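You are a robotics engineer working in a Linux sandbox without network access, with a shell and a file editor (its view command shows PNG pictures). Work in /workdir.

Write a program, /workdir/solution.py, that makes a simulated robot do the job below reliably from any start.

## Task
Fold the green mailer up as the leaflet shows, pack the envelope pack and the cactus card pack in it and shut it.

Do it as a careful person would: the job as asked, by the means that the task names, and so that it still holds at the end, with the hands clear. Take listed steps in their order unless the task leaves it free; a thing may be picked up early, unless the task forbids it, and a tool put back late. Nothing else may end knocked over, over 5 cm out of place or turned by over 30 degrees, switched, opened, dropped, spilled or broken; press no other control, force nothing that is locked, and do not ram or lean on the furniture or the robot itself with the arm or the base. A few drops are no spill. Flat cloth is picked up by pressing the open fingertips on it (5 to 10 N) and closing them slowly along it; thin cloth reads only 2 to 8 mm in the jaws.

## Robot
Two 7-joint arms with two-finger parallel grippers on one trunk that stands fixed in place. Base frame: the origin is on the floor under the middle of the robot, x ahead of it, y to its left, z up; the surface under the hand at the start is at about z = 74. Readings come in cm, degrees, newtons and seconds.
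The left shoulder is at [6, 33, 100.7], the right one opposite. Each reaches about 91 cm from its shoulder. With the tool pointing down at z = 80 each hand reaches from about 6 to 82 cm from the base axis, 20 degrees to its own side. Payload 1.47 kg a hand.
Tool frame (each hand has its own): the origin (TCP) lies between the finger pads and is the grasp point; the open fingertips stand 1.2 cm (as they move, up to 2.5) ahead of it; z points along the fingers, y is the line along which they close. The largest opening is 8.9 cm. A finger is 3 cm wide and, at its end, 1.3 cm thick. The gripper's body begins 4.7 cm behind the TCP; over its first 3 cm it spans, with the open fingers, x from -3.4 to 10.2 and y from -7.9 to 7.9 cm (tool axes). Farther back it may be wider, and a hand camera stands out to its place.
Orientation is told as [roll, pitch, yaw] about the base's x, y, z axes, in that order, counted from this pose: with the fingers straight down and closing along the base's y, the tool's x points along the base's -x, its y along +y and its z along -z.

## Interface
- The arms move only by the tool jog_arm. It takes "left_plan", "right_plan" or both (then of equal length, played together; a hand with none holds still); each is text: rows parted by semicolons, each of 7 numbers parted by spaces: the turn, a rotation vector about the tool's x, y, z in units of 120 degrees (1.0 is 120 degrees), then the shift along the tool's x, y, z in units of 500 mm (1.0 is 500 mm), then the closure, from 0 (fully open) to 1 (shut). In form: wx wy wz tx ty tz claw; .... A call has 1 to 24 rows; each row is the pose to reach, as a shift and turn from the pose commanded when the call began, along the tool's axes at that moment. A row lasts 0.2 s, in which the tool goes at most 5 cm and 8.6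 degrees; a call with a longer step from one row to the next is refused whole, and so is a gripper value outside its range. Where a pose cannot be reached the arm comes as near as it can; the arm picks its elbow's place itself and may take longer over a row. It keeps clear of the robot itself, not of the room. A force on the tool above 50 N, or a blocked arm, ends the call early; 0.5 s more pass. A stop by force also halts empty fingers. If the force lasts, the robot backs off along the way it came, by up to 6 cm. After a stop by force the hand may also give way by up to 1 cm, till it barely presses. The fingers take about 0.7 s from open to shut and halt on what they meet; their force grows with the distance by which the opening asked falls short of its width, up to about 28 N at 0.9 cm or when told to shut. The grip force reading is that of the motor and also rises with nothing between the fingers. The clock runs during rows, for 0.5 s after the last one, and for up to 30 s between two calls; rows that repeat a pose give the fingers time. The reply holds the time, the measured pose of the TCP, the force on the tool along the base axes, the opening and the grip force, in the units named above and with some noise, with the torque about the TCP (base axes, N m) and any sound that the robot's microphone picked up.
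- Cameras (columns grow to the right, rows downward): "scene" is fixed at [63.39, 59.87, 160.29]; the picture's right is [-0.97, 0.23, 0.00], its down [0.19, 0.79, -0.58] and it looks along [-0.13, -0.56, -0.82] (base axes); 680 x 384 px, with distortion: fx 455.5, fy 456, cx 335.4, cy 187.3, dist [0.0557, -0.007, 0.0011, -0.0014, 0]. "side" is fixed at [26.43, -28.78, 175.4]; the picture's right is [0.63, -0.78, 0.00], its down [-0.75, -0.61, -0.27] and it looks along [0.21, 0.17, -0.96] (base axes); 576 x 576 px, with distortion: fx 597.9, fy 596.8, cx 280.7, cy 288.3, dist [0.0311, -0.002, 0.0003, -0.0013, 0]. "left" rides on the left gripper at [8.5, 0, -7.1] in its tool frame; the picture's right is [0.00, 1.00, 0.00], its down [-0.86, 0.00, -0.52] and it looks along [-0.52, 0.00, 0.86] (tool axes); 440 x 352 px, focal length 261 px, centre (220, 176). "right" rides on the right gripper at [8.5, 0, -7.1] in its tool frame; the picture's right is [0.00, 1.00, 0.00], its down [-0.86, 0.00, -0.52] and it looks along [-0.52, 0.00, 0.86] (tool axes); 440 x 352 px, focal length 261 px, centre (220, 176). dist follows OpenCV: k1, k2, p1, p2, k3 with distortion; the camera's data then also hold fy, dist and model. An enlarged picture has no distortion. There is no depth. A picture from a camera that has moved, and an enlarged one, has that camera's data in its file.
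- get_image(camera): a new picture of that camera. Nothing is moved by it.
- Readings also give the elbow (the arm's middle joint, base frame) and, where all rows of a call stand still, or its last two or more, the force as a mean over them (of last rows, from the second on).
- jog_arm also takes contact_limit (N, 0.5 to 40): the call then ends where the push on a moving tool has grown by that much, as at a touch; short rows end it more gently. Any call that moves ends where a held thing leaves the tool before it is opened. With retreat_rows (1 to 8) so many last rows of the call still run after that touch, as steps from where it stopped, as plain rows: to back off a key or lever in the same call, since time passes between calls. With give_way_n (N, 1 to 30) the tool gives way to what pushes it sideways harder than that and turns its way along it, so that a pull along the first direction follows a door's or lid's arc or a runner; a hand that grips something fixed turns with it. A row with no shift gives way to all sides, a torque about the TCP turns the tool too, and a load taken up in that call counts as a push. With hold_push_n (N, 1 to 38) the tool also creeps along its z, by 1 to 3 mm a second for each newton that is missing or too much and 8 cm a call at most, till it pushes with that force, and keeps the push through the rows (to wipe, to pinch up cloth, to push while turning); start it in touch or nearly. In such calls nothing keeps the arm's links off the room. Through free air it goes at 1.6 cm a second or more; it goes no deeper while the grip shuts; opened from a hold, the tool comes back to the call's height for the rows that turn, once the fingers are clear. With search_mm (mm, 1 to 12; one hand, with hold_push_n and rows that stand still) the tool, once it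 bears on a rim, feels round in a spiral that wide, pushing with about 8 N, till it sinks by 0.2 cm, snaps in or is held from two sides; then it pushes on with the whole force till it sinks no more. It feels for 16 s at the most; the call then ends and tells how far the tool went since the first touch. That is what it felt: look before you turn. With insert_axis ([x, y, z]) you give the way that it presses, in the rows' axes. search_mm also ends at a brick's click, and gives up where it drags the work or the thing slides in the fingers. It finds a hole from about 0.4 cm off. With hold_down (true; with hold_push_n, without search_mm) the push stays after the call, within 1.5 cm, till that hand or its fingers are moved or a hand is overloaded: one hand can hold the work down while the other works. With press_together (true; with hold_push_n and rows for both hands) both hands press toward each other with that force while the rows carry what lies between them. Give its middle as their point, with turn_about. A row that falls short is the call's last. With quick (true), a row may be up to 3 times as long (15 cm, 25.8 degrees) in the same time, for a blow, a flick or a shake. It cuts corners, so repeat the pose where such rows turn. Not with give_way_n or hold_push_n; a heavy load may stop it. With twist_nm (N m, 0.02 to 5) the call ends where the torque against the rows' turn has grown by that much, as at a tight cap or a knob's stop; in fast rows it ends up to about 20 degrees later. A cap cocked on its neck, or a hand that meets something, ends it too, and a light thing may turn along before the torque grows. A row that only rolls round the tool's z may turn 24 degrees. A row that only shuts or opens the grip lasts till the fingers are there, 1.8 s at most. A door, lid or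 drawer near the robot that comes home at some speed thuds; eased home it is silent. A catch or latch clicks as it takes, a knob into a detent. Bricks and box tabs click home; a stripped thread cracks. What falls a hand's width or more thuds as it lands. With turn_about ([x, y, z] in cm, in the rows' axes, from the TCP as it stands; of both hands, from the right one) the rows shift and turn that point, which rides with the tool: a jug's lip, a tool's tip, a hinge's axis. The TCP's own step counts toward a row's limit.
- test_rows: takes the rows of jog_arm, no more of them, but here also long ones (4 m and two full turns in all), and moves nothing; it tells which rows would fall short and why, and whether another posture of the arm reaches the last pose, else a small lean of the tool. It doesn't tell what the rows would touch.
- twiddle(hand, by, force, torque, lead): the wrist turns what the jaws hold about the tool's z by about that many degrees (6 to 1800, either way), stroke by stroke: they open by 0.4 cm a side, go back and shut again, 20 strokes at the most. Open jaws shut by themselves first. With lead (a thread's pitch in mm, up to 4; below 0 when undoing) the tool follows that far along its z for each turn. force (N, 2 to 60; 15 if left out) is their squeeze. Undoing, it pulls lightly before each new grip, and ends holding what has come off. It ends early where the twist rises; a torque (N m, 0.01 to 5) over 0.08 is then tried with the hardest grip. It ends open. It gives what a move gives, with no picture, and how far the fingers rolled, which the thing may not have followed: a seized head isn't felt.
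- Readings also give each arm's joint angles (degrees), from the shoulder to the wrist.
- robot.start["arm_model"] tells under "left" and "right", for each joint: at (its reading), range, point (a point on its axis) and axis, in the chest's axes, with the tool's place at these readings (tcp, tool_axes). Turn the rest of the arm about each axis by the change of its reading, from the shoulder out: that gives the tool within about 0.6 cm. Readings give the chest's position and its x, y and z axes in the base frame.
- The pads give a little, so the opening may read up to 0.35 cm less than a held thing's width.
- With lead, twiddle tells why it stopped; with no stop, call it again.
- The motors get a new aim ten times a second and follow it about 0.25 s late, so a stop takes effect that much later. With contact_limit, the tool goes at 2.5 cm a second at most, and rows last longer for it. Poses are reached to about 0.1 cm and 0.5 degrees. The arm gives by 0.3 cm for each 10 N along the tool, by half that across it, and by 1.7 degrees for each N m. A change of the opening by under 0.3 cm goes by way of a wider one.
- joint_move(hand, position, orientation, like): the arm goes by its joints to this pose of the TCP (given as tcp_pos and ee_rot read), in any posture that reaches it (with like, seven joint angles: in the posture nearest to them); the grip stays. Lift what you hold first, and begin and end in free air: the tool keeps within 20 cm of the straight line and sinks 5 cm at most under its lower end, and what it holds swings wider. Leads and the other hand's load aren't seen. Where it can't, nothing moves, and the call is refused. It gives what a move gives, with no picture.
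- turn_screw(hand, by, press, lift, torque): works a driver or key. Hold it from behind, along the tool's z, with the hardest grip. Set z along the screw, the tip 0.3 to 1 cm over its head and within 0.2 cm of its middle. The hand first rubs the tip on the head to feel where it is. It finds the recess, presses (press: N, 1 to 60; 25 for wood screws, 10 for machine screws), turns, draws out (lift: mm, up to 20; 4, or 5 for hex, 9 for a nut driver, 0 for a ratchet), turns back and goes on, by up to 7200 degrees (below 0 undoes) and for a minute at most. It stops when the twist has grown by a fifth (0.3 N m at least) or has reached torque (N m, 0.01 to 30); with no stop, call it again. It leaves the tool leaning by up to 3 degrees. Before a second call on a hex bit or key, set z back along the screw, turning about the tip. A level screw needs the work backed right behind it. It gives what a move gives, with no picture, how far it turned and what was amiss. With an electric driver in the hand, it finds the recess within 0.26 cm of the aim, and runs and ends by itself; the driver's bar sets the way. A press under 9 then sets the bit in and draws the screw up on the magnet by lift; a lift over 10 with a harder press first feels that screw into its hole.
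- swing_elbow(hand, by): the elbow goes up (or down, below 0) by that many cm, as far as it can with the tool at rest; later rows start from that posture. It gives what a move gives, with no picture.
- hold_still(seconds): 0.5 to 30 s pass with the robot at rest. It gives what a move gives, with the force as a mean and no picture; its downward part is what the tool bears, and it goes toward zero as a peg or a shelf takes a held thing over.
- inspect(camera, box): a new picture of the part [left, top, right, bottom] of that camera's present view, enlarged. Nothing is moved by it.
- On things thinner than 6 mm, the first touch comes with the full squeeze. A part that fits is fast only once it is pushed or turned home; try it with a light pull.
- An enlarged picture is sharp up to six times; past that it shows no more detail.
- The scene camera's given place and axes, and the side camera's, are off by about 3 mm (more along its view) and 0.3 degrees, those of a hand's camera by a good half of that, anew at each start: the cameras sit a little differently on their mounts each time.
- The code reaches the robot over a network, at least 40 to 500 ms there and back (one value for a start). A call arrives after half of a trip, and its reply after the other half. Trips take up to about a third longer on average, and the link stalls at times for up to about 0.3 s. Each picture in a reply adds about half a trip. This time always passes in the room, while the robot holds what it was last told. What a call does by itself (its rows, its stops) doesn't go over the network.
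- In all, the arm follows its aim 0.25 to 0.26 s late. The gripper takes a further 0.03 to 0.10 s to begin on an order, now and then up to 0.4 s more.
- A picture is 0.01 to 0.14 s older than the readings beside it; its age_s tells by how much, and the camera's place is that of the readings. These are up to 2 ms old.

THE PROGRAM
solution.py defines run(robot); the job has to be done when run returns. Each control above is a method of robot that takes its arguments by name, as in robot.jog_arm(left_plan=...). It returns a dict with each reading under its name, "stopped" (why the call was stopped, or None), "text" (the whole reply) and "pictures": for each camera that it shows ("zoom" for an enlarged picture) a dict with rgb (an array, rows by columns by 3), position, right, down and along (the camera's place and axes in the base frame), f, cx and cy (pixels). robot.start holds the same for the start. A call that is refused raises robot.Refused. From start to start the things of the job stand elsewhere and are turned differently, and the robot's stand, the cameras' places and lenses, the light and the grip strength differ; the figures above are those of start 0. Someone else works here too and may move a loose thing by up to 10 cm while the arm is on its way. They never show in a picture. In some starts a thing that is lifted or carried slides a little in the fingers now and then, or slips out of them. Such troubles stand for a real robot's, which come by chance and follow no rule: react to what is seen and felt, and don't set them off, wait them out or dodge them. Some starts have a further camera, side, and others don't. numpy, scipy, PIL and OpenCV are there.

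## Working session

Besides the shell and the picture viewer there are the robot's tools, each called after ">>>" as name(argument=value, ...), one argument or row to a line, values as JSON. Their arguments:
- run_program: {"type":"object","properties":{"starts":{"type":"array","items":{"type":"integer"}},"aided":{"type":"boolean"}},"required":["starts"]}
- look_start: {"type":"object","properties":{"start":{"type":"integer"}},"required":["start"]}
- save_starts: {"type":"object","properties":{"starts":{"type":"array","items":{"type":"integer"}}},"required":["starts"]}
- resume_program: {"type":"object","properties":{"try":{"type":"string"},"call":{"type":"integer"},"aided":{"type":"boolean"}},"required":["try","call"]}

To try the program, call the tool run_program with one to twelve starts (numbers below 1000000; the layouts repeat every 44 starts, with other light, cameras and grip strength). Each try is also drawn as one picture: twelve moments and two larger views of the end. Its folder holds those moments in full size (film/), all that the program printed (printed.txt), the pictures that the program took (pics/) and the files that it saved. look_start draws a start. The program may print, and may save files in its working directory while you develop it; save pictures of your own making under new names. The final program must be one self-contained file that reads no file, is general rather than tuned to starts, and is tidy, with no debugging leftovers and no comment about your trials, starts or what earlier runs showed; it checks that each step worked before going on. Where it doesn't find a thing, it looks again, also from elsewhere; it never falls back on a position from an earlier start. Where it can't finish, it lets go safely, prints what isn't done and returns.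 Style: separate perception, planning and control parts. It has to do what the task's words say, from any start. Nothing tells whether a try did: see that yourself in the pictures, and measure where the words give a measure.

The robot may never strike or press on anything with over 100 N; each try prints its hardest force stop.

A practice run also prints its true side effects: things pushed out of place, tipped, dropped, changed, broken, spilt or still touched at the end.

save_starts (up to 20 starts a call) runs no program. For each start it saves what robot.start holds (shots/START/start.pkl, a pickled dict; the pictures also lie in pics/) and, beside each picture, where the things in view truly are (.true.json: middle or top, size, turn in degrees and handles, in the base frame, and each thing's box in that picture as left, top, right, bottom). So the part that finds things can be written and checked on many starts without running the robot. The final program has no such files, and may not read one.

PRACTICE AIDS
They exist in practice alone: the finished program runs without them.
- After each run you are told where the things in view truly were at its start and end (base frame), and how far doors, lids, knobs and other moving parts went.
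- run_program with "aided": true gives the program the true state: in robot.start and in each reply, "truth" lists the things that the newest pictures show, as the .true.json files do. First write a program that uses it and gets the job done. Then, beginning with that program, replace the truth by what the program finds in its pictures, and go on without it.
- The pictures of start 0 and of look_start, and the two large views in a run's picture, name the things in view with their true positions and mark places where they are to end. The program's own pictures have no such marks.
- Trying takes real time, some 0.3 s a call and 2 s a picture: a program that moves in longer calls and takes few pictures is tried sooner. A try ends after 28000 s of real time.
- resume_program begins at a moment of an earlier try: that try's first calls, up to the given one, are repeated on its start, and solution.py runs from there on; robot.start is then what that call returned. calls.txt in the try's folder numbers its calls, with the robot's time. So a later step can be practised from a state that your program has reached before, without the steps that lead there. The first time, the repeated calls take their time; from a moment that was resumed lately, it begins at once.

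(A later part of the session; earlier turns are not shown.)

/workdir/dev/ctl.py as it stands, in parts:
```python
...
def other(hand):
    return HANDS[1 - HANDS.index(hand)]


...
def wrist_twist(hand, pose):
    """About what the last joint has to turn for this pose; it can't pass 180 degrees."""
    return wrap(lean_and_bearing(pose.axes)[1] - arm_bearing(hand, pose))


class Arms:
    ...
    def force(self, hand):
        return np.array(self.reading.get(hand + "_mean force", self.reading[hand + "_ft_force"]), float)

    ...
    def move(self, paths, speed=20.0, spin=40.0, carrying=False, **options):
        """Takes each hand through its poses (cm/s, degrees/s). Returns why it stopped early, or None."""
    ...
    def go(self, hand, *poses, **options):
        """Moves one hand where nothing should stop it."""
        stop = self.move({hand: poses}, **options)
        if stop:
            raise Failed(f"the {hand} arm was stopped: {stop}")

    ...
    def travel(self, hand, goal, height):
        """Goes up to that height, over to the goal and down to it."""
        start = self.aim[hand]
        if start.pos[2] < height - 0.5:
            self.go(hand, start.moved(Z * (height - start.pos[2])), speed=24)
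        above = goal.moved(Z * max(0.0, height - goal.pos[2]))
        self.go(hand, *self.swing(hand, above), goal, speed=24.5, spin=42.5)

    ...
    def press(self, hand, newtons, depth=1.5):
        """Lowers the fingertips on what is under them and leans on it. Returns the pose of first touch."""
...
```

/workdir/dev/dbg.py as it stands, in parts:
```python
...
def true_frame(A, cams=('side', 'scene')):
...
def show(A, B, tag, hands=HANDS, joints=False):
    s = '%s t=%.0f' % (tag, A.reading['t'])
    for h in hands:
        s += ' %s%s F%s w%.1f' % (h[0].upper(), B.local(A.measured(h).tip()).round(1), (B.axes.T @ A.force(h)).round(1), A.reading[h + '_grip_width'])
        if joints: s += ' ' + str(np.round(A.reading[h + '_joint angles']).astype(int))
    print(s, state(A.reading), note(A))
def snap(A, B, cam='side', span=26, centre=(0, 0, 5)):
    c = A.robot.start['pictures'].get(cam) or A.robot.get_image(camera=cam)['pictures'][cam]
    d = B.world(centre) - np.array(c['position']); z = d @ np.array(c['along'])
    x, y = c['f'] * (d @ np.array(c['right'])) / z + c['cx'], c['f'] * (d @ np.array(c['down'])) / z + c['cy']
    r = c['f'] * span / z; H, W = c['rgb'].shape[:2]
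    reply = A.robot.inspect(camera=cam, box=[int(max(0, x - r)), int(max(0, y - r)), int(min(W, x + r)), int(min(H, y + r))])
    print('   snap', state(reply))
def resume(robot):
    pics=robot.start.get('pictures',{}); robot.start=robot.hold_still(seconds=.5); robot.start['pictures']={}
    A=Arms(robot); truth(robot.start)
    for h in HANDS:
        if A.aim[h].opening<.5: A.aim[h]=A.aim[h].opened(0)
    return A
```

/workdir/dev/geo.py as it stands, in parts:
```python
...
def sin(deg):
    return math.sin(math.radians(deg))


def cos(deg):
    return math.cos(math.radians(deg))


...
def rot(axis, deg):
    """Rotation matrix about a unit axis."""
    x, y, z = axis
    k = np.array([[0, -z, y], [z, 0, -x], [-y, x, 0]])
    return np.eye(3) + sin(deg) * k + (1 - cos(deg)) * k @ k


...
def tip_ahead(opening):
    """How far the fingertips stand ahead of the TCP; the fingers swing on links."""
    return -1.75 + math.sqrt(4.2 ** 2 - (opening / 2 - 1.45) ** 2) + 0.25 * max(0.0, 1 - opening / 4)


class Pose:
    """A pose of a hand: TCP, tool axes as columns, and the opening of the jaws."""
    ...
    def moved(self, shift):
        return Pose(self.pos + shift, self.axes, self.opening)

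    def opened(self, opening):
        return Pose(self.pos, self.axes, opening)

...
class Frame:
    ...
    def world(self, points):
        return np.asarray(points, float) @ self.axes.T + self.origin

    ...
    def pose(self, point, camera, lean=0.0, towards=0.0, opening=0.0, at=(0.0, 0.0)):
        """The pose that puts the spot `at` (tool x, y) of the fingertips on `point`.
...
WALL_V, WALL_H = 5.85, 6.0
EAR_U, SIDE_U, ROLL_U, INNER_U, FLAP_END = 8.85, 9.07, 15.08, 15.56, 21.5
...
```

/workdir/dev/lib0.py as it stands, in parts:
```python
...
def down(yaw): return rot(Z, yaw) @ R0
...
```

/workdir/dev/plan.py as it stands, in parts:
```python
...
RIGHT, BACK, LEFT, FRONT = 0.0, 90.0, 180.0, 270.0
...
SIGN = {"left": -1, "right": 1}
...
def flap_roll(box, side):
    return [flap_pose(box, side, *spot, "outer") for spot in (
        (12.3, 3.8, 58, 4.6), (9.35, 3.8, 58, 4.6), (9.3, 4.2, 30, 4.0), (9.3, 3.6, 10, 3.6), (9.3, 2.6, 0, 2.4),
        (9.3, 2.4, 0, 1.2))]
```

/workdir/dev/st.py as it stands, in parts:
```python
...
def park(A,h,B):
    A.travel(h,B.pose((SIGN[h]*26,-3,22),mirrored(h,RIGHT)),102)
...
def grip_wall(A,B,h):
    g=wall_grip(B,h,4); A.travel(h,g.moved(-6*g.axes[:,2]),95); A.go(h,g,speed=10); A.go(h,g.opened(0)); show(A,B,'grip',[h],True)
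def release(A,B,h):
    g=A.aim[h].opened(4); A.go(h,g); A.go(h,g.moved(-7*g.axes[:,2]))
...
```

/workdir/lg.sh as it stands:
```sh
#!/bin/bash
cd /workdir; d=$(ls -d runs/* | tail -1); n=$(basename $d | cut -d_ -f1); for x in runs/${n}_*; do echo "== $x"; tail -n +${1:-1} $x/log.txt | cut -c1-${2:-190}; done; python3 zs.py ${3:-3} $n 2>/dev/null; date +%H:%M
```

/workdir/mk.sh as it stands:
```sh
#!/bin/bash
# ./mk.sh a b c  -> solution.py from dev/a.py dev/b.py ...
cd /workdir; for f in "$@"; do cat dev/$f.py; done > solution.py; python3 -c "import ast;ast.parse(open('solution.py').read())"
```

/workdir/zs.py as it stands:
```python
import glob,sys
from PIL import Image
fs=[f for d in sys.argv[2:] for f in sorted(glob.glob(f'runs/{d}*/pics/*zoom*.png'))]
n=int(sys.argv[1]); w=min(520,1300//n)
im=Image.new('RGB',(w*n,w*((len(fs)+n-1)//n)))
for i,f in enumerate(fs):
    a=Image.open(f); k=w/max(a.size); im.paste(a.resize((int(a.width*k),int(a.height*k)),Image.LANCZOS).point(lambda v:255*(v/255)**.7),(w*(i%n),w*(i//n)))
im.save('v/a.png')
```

```bash
cd /workdir; ./lg.sh 1 210 4
```

```text
== runs/032_start10
slid t=250 L[-3.5 -5.8  3.2] F[-0.5  1.  -0.2] w0.2 R[27.7 -0.9 16.6] F[0.5 0.1 0.2] w0.0 [39.0, 20.1, 74.1] -90.0 0 fw=90 lfe=81 lbe=76 bw=71 rfe=74 lid=-6 rbe=66  
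tipped t=257 L[-3.5 -2.6  8.7] F[-0.5 -0.2 -0.6] w0.2 R[25.  -2.8  2.3] F[-0.5 -1.1  0.1] w0.0 [39.8, 20.1, 77.0] -89.0 30 bw=65  
under t=258 R[18.1 -2.4  2.2] F[7.4 0.7 1.4] w0.0 [39.9, 20.6, 77.0] -89.0 29 riw=7 rwt=6  
under t=259 R[17.6 -1.4  4.4] F[ 2.5  0.4 -0.6] w0.0 [39.8, 20.3, 77.0] -89.0 30 riw=13 rwt=14 row=6  
down t=261 L[-3.5 -5.7  3.5] F[0.3 1.6 4.6] w0.2 R[16.8 -2.6  3.3] F[ 1.5 -0.1 -0.9] w0.0 [39.3, 20.1, 74.3] -89.0 1 riw=12 fw=87 rwt=19 row=20 rfe=76  
up t=262 R[15.8 -2.5  4.5] F[ 1.  -0.8  0.4] w0.0 [38.9, 20.2, 74.1] -90.0 0 riw=5 rwt=11 fw=90 row=37 rfe=87  
up t=264 R[14.3 -2.6  5.9] F[ 0.2 -0.2 -0.8] w0.4 riw=2 rwt=8 row=54 rbe=70  
up t=265 R[12.6 -2.6  6.2] F[ 0.3 -0.1  0.3] w2.0 row=70 rfe=89 rbe=79  
up t=266 R[11.5 -2.6  6. ] F[ 1.1 -0.4  0.4] w3.6 row=82 rbe=86  
up t=267 R[10.  -2.6  5.5] F[ 1.5 -0.   0.5] w4.6 rwt=15 row=90 riw=8 rbe=92  
flap t=268 R[ 8.1 -2.5  5.9] F[2.6 0.6 0.7] w4.7 rwt=36 rfe=90 riw=13 rbe=95  
flap t=270 R[ 7.5 -2.5  5.6] F[2.  0.8 4.3] w4.2 rwt=19 riw=72 rbe=92  
flap t=271 R[ 7.3 -2.4  4.9] F[ 2.7 -0.5 13.6] w4.2 rwt=7 riw=91 rbe=90  
flap t=273 R[ 7.9 -2.3  3.4] F[ 5.7 -1.  13. ] w3.3 rwt=19 riw=69 rbe=93  
flap t=274 R[ 8.1 -2.3  3.5] F[ 0.5  2.  10.8] w3.4 row=88 rbe=89  
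   snap 
pinch t=275 L[-3.7 -5.9  3.3] F[-2.9 -0.5  1.5] w0.2 R[ 8.2 -2.3  3.5] F[-0.6  1.7 10.4] w3.4  
off t=279 R[ 8.7 -2.8 10.2] F[ 0.3 -0.1 -1.6] w3.1 riw=47 rwt=15 rfe=88 row=56 rbe=72  
   snap 
grip t=293 R[ 4.4 -5.8  3. ] F[0.7 0.3 0.1] w0.2 [ 50  22  11 126  46  13 105] row=47 rbe=66 bw=63  
tipped t=299 L[-24.8  -2.7   2.2] F[-0.3  0.8 -0.8] w0.0 R[ 4.3 -2.6  8.6] F[ 0.1 -0.5  1.6] w0.2 [39.8, 20.2, 77.1] -89.0 31  
under t=301 L[-18.1  -2.7   2.2] F[-6.2 -0.2  1.3] w0.0 [39.9, 19.8, 77.0] -89.0 29 liw=6 lwt=6  
under t=302 L[-17.7  -1.4   4.2] F[-2.4  0.8  0.9] w0.0 liw=12 lwt=12 low=6  
down t=304 L[-16.4  -2.6   3.4] F[-0.4  0.  -0.9] w0.0 R[ 4.4 -5.7  3.2] F[0.7 1.  3.1] w0.2 [39.2, 20.2, 74.2] -90.0 1 liw=6 rfe=86 lwt=8 fw=88 low=27  
up t=305 L[-15.8  -2.5   4.7] F[-0.3 -0.1 -1.2] w0.0 liw=5 lwt=5 low=40 lfe=86  
up t=306 L[-14.2  -2.7   5.8] F[-0.2  0.3 -0.2] w0.4 liw=-2 lwt=-0 low=58  
up t=308 L[-12.7  -2.7   6.1] F[ 0.3 -0.3 -1.3] w2.0 liw=3 lwt=4 low=70 lfe=89 lbe=79  
up t=309 L[-11.4  -2.6   5.9] F[-0.2  0.1 -0.1] w3.6 low=83 lbe=86  
up t=310 L[-10.   -2.7   5.5] F[-2.4  0.7  0.6] w4.6 lwt=12 low=90 liw=9 lbe=92  
flap t=311 L[-8.2 -2.5  5.8] F[-3.3  0.3  2.9] w4.8 lwt=36 lfe=91 liw=14 fw=90 lbe=95  
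flap t=313 L[-7.5 -2.4  5.5] F[1.1 1.4 8.1] w4.2 lwt=20 liw=71 lbe=92  
flap t=315 L[-7.6 -2.3  4.5] F[-3.4 -0.1 12.9] w4.0 lwt=10 liw=85  
flap t=316 L[-8.2 -2.2  3.3] F[-5.8  2.3 12. ] w3.4 lwt=18 lfe=96 liw=74  
flap t=317 L[-8.5 -2.2  3.1] F[ 1.   2.4 11.5] w3.5 lfe=90 lwt=12 liw=84 lbe=90  
   snap 
pinch t=318 L[-8.6 -2.3  3. ] F[ 0.4  0.5 11.5] w3.5 R[ 4.5 -5.7  2.9] F[ 3.1  0.2 -0.2] w0.2  
off t=321 L[-8.8 -2.4 10.3] F[ 0.4  0.2 -0.2] w3.0 liw=47 lwt=15 lfe=88 low=57 lbe=76  
   snap 
09:17
```

```bash
cd /workdir
cat > dev/e12.py <<'E'
def tipped(box,pose,angle):
    foot,turn=box.world((0,WALL_V,0)),rot(box.axes[:,0],-angle)
    return Pose(foot+turn@(pose.pos-foot),turn@pose.axes,pose.opening)
def flap_pose(box, side, out, up, lean, opening, finger, v=-3.0):
    sign = SIGN[side]
    upright = box.pose((0, 0, 0), BACK, 10, FRONT).axes
    axes = rot(box.axes[:, 1], sign * lean) @ upright
    edge = sign * (opening / 2 if finger == "outer" else -opening / 2 - 0.65)
    return Pose(box.world((sign * out, v, up)) - axes @ (0, edge, tip_ahead(opening)), axes, opening)
def arc(B,h,a,op=0,t=0): return tipped(B,flap_pose(B,h,SIDE_U+8.15*cos(a),8.15*sin(a),58,op,'inner'),t)
def lift(A,B,h):
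    o=other(h); g=A.aim[o]; T=36
    fp=lambda u,w,t=T:tipped(B,flap_pose(B,h,u,w,58,0,'inner'),t)
    A.travel(h,fp(24.5,3.2,t=0),92)
    A.move({o:[tipped(B,g,a) for a in (12,24,T)],h:[fp(24.5,w,t=t) for w,t in ((1.5,12),(-.6,24),(-2.9,T))]},speed=8,spin=25); show(A,B,'tipped')
    for s in ((17.7,-2.9),(17.3,.6)):
        A.go(h,fp(*s),speed=8); show(A,B,'under',[h])
    A.move({h:[arc(B,h,12,t=24),arc(B,h,20,t=12),arc(B,h,28)],o:[tipped(B,g,a) for a in (24,12,0)]},speed=8,spin=25); show(A,B,'down')
def roll(A,B,h):
    A.go(h,*[arc(B,h,*s) for s in ((40,0),(55,.5),(70,2),(83,3.6),(95,4.6))],speed=6); show(A,B,'up')
    for p in flap_roll(B,h)[1:]:
        A.go(h,p,speed=6,spin=30); show(A,B,'flap',[h])
        if np.linalg.norm(A.force(h))>8: break
    else:
        A.go(h,flap_pose(B,h,9.05,2.4,0,0.5,'outer').opened(0)); show(A,B,'pinch')
    snap(A,B,'scene',span=14)
    A.go(h,A.aim[h].opened(3)); A.go(h,A.aim[h].moved(Z*8)); show(A,B,'off',[h])
    snap(A,B,span=14)
def ear_hold(A,B,h):
    up=B.pose((SIGN[h]*9.2,2.2,2.4),BACK if h=='left' and 0 else FRONT,20,FRONT,1.0)
    if abs(wrist_twist(h,up))>150: up=B.pose((SIGN[h]*9.2,2.2,2.4),BACK,32,FRONT,1.0)
    p=tipped(B,up,24).opened(4)
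    A.travel(h,p.moved(-5*p.axes[:,2]),92); A.go(h,p,speed=8); A.go(h,p.opened(0)); show(A,B,'ear',[h],True)
    A.go(h,*[tipped(B,up,a).opened(0) for a in (16,8,3)],speed=4); show(A,B,'upright',[h])
    A.press(h,9); show(A,B,'pressed',[h])
def run(robot):
    A=resume(robot)
    A.go('right',A.aim['right'].moved(Z*5))
    A.go('left',A.aim['left'].moved((-2,14,0.1)),speed=10)
    B=true_frame(A); show(A,B,'slid')
    lift(A,B,'right')
    A.go('right',*[arc(B,'right',a) for a in (40,55,70,55,40,33)],speed=8)
    release(A,B,'left'); B=true_frame(A); ear_hold(A,B,'left'); B=true_frame(A)
    roll(A,B,'right')
    park(A,'right',B); release(A,B,'left'); park(A,'left',B); B=true_frame(A); show(A,B,'free',[]); grip_wall(A,B,'right'); B=true_frame(A)
    lift(A,B,'left'); roll(A,B,'left')
    release(A,B,'right'); park(A,'right',B); park(A,'left',B); snap(A,B,'scene',span=14)
E
./mk.sh geo ctl plan dbg st walls e12 quiet
```

```text
(no output)
```

>>> resume_program(
  try="027_start10",
  call=126,
  aided=true,
)

```text
start 10: the program ran to its end; ended at 337 s after 68 calls; force stops 0; side effects: none; picture: runs/033_start10/film.png
truly, at the start (base frame, cm): green mailer middle [43.7, 13.9, 74.1], turned -79.0 degrees; envelope pack middle [49.0, -15.3, 74.8], turned -35.0 degrees; green mailer inside top [44.1, 14.0, 74.2], turned -79.0 degrees; cactus card pack middle [37.1, -19.8, 74.9], turned -63.0 degrees; mailer leaflet middle [73.9, -19.0, 87.3], turned -90.0 degrees; green mailer front wall middle [35.1, 12.1, 74.1], turned to 0.0 degrees (shut 90.0, open 0.0); green mailer right inner wall middle [47.4, -4.3, 74.1], turned to 0.0 degrees (shut 90.0, open 0.0); green mailer left front ear middle [32.9, 23.4, 74.1], turned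 to -0.0 degrees (shut 90.0, open 0.0); green mailer right front ear middle [37.5, 0.9, 74.1], turned to -0.0 degrees (shut 90.0, open 0.0); green mailer left outer wall middle [41.3, 25.7, 74.1], turned to -0.0 degrees (shut 90.0, open 0.0); green mailer right outer wall middle [46.1, 2.0, 74.1], turned to -0.0 degrees (shut 90.0, open 0.0); green mailer right wall top middle [46.8, -1.1, 74.1], turned to 0.0 degrees (shut 90.0, open 0.0); green mailer back wall middle [52.4, 15.6, 74.1], turned to -0.0 degrees (shut 90.0, open 0.0); green mailer left wall top middle [40.6, 28.9, 74.1], turned to 0.0 degrees (shut 90.0, open 0.0); green mailer left back ear middle [49.9, 26.8, 74.1], turned to 0.0 degrees (shut 90.0, open 0.0); green mailer left inner wall middle [40.0, 32.0, 74.1], turned to 0.0 degrees (shut 90.0, open 0.0)
truly, at the end (base frame, cm): green mailer middle [39.4, 20.5, 74.1], turned -91.0 degrees; envelope pack middle [47.3, -19.3, 74.8], turned 8.0 degrees; cactus card pack middle [35.6, -20.8, 74.9], turned -43.0 degrees; green mailer left inner wall middle [39.6, 32.8, 81.9], turned to 43.7 degrees (shut 90.0, open 0.0); green mailer right inner wall middle [39.1, 7.7, 81.0], turned to 50.6 degrees (shut 90.0, open 0.0); green mailer left wall top middle [39.6, 33.6, 78.9], turned to 14.9 degrees (shut 90.0, open 0.0); green mailer right wall top middle [39.1, 6.6, 78.1], turned to 24.1 degrees (shut 90.0, open 0.0); green mailer left lid wing middle [51.3, 30.8, 84.5], turned to 0.1 degrees (shut 90.0, open 0.0); green mailer right lid wing middle [50.9, 9.8, 84.5], turned to 0.3 degrees (shut 90.0, open 0.0); green mailer left outer wall middle [39.6, 31.5, 76.4], turned to 49.1 degrees (shut 90.0, open 0.0); green mailer left front ear middle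 [35.8, 29.8, 77.3], turned to 81.3 degrees (shut 90.0, open 0.0); green mailer right front ear middle [35.4, 11.1, 77.3], turned to 75.3 degrees (shut 90.0, open 0.0); green mailer right outer wall middle [39.2, 9.1, 76.0], turned to 39.0 degrees (shut 90.0, open 0.0); green mailer left back ear middle [44.4, 29.9, 77.8], turned to 75.7 degrees (shut 90.0, open 0.0); green mailer right back ear middle [44.2, 10.6, 77.7], turned to 69.4 degrees (shut 90.0, open 0.0); green mailer lid middle [51.0, 20.3, 84.3], turned to -6.1 degrees (shut 90.0, open 0.0)
truly, parts that move: green mailer front wall turns from 90 (shut) to 0 (open) degrees: 0 at the start, 0 to 0 on the way, 0 at the end; green mailer right inner wall turns from 90 (shut) to 0 (open) degrees: 0 at the start, 0 to 0 on the way, 0 at the end; green mailer left front ear turns from 90 (shut) to 0 (open) degrees: -0 at the start, -0 to -0 on the way, -0 at the end; green mailer right front ear turns from 90 (shut) to 0 (open) degrees: -0 at the start, -0 to -0 on the way, -0 at the end; green mailer left outer wall turns from 90 (shut) to 0 (open) degrees: -0 at the start, -0 to -0 on the way, -0 at the end; green mailer right outer wall turns from 90 (shut) to 0 (open) degrees: -0 at the start, -0 to -0 on the way, -0 at the end; green mailer right wall top turns from 90 (shut) to 0 (open) degrees: 0 at the start, 0 to 0 on the way, 0 at the end; green mailer back wall turns from 90 (shut) to 0 (open) degrees: -0 at the start, -0 to -0 on the way, -0 at the end
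   snap [39.4, 20.5, 74.1] -91.0 0 liw=44 low=49 lfe=81 rfe=75 row=39
```

```bash
cd /workdir; ./lg.sh 1 240 3
```

```text
== runs/033_start10
slid t=250 L[-3.6 -5.7  3.2] F[-0.2  0.2  1. ] w0.2 R[27.6 -0.8 16.6] F[-0.3  0.1 -1.2] w0.0 [38.9, 20.0, 74.1] -90.0 0 fw=90 lfe=81 lbe=76 bw=71 rfe=74 lid=-6 rbe=66  
tipped t=258 L[-3.7 -1.5  9.5] F[-0.3  0.1  0.5] w0.2 R[25.  -3.3  2.3] F[ 0.6 -0.9 -0.1] w0.0 [40.1, 20.1, 77.5] -90.0 36 bw=64  
under t=259 R[18.3 -3.2  2.3] F[5.8 0.  0.2] w0.0 [40.2, 20.5, 77.5] -89.0 35 row=2  
under t=260 R[17.7 -1.2  5.3] F[2.6 0.9 0.9] w0.0 [40.1, 20.2, 77.5] -90.0 36 riw=12 rwt=13 row=6  
down t=263 L[-3.4 -5.7  3.5] F[-1.8  2.1  3.8] w0.2 R[16.7 -3.   3.2] F[ 2.9 -0.2 -1. ] w0.0 [39.2, 20.1, 74.2] -90.0 1 fw=87 rwt=19 row=22 rfe=76  
ear t=274 L[-9.2  3.5  3.6] F[-0.1 -0.1  0.1] w0.2 [ 29  -6 -24 158  -8  20  12] [39.0, 20.4, 74.1] -90.0 0 lbe=90 riw=0 rwt=0 row=35 rfe=74  
upright t=278 L[-9.   2.3  2.6] F[-0.2  0.2 -0.1] w0.2 bw=83 fw=80  
pressed t=281 L[-9.1  2.5  2.5] F[-0.7 -3.6 10.2] w0.2 bw=85  
up t=284 L[-8.9  2.2  2.3] F[-0.2 -1.3  8.2] w0.2 R[10.1 -2.9  5.5] F[ 1.6 -1.6  0. ] w4.6 [38.9, 20.6, 74.2] -92.0 1 lbe=92 rwt=9 rfe=91 row=90 riw=6 rbe=90  
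flap t=284 R[ 8.3 -3.   5.8] F[ 2.9 -1.8  0.8] w4.7 lbe=93 rwt=26 rfe=99 row=93 riw=11 rbe=121  
flap t=287 R[ 7.4 -2.9  5.6] F[ 1.1 -1.1  5.8] w4.2 [38.7, 20.9, 74.1] -94.0 0 rwt=47 riw=44 rfe=102 rbe=126  
flap t=288 R[ 7.  -2.8  4.8] F[-4.4 -1.6  9.8] w4.0 rwt=30 riw=92 rfe=89 row=89 rbe=89 fw=75  
   snap 
off t=291 R[ 7.6 -3.3 11.2] F[-0.4 -0.2  0. ] w3.5 [38.8, 20.7, 74.1] -92.0 0 riw=51 rfe=74 rwt=24 row=47  
   snap 
free t=303 [39.1, 20.5, 74.1] -90.0 0 lbe=76 rbe=74  
grip t=307 R[ 4.4 -5.8  3.1] F[-1.   1.2  2.4] w0.2 [ 46  23  15 127  40  11 112] rfe=86 fw=90 row=37 rbe=70 bw=73  
tipped t=314 L[-24.9  -3.3   2.3] F[-0.8 -0.2 -0.1] w0.0 R[ 4.3 -1.7  9.5] F[ 0.5 -0.1  0.4] w0.2 [40.4, 20.5, 77.5] -91.0 36 bw=64  
under t=315 L[-18.3  -3.3   2.3] F[-5.8  0.6 -0.3] w0.0 [40.4, 20.2, 77.5] -90.0 36  
under t=316 L[-17.7  -1.2   5.2] F[-3.3  1.2  0.1] w0.0 liw=12 lwt=12 low=7  
down t=319 L[-16.7  -2.9   3.3] F[-0.6 -1.1 -0.1] w0.0 R[ 4.2 -5.8  3.2] F[0.3 0.5 1.8] w0.2 [39.4, 20.6, 74.2] -91.0 0 liw=6 lwt=8 low=27  
up t=322 L[-10.   -2.9   5.5] F[-2.  -1.4  0.5] w4.6 R[ 4.3 -5.8  3.1] F[1.3 0.  3.5] w0.2 lwt=16 lfe=90 low=90 liw=12 lbe=92  
flap t=322 L[-8.3 -2.9  5.8] F[-3.9  0.7  4.4] w4.8 lwt=35 lfe=93 liw=19 lbe=95  
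flap t=324 L[-7.5 -2.7  5.6] F[-1.3  2.3  8.3] w4.3 lwt=18 liw=74 lfe=90 lbe=92  
   snap 
off t=328 L[-7.5 -2.9 13.2] F[-0.1  0.2 -1.1] w3.0 [39.4, 20.8, 75.0] -91.0 5 liw=48 lwt=16 lfe=88 low=58 lbe=76  
   snap 
   snap [39.4, 20.5, 74.1] -91.0 0 liw=44 low=49 lfe=81 rfe=75 row=39 
09:24
```

```bash
cd /workdir && ls && ls dev runs | head -100
```

```text
dev
lg.sh
mk.sh
pics
runs
sheet.py
shots
solution.py
start0
v
zs.py
dev:
arm_model.txt
clear.py
ctl.py
dbg.py
e1.py
e10.py
e11.py
e12.py
e2.py
e3.py
e4.py
e5.py
e6.py
e7.py
e8.py
e9.py
geo.py
lay.py
lib0.py
lib1.py
plan.py
quiet.py
st.py
vis.py
walls.py

runs:
002_start0
003_start6
004_start0
005_start10
006_start10
007_start10
008_start10
009_start10
010_start10
011_start10
012_start10
013_start10
014_start10
015_start10
016_start10
017_start10
018_start0
018_start10
019_start0
020_start16
020_start18
020_start5
021_start5
022_start18
022_start5
023_start18
023_start5
024_start16
024_start18
025_start10
025_start16
025_start18
025_start5
026_start10
027_start10
028_start10
029_start10
030_start10
031_start10
032_start10
033_start10
```

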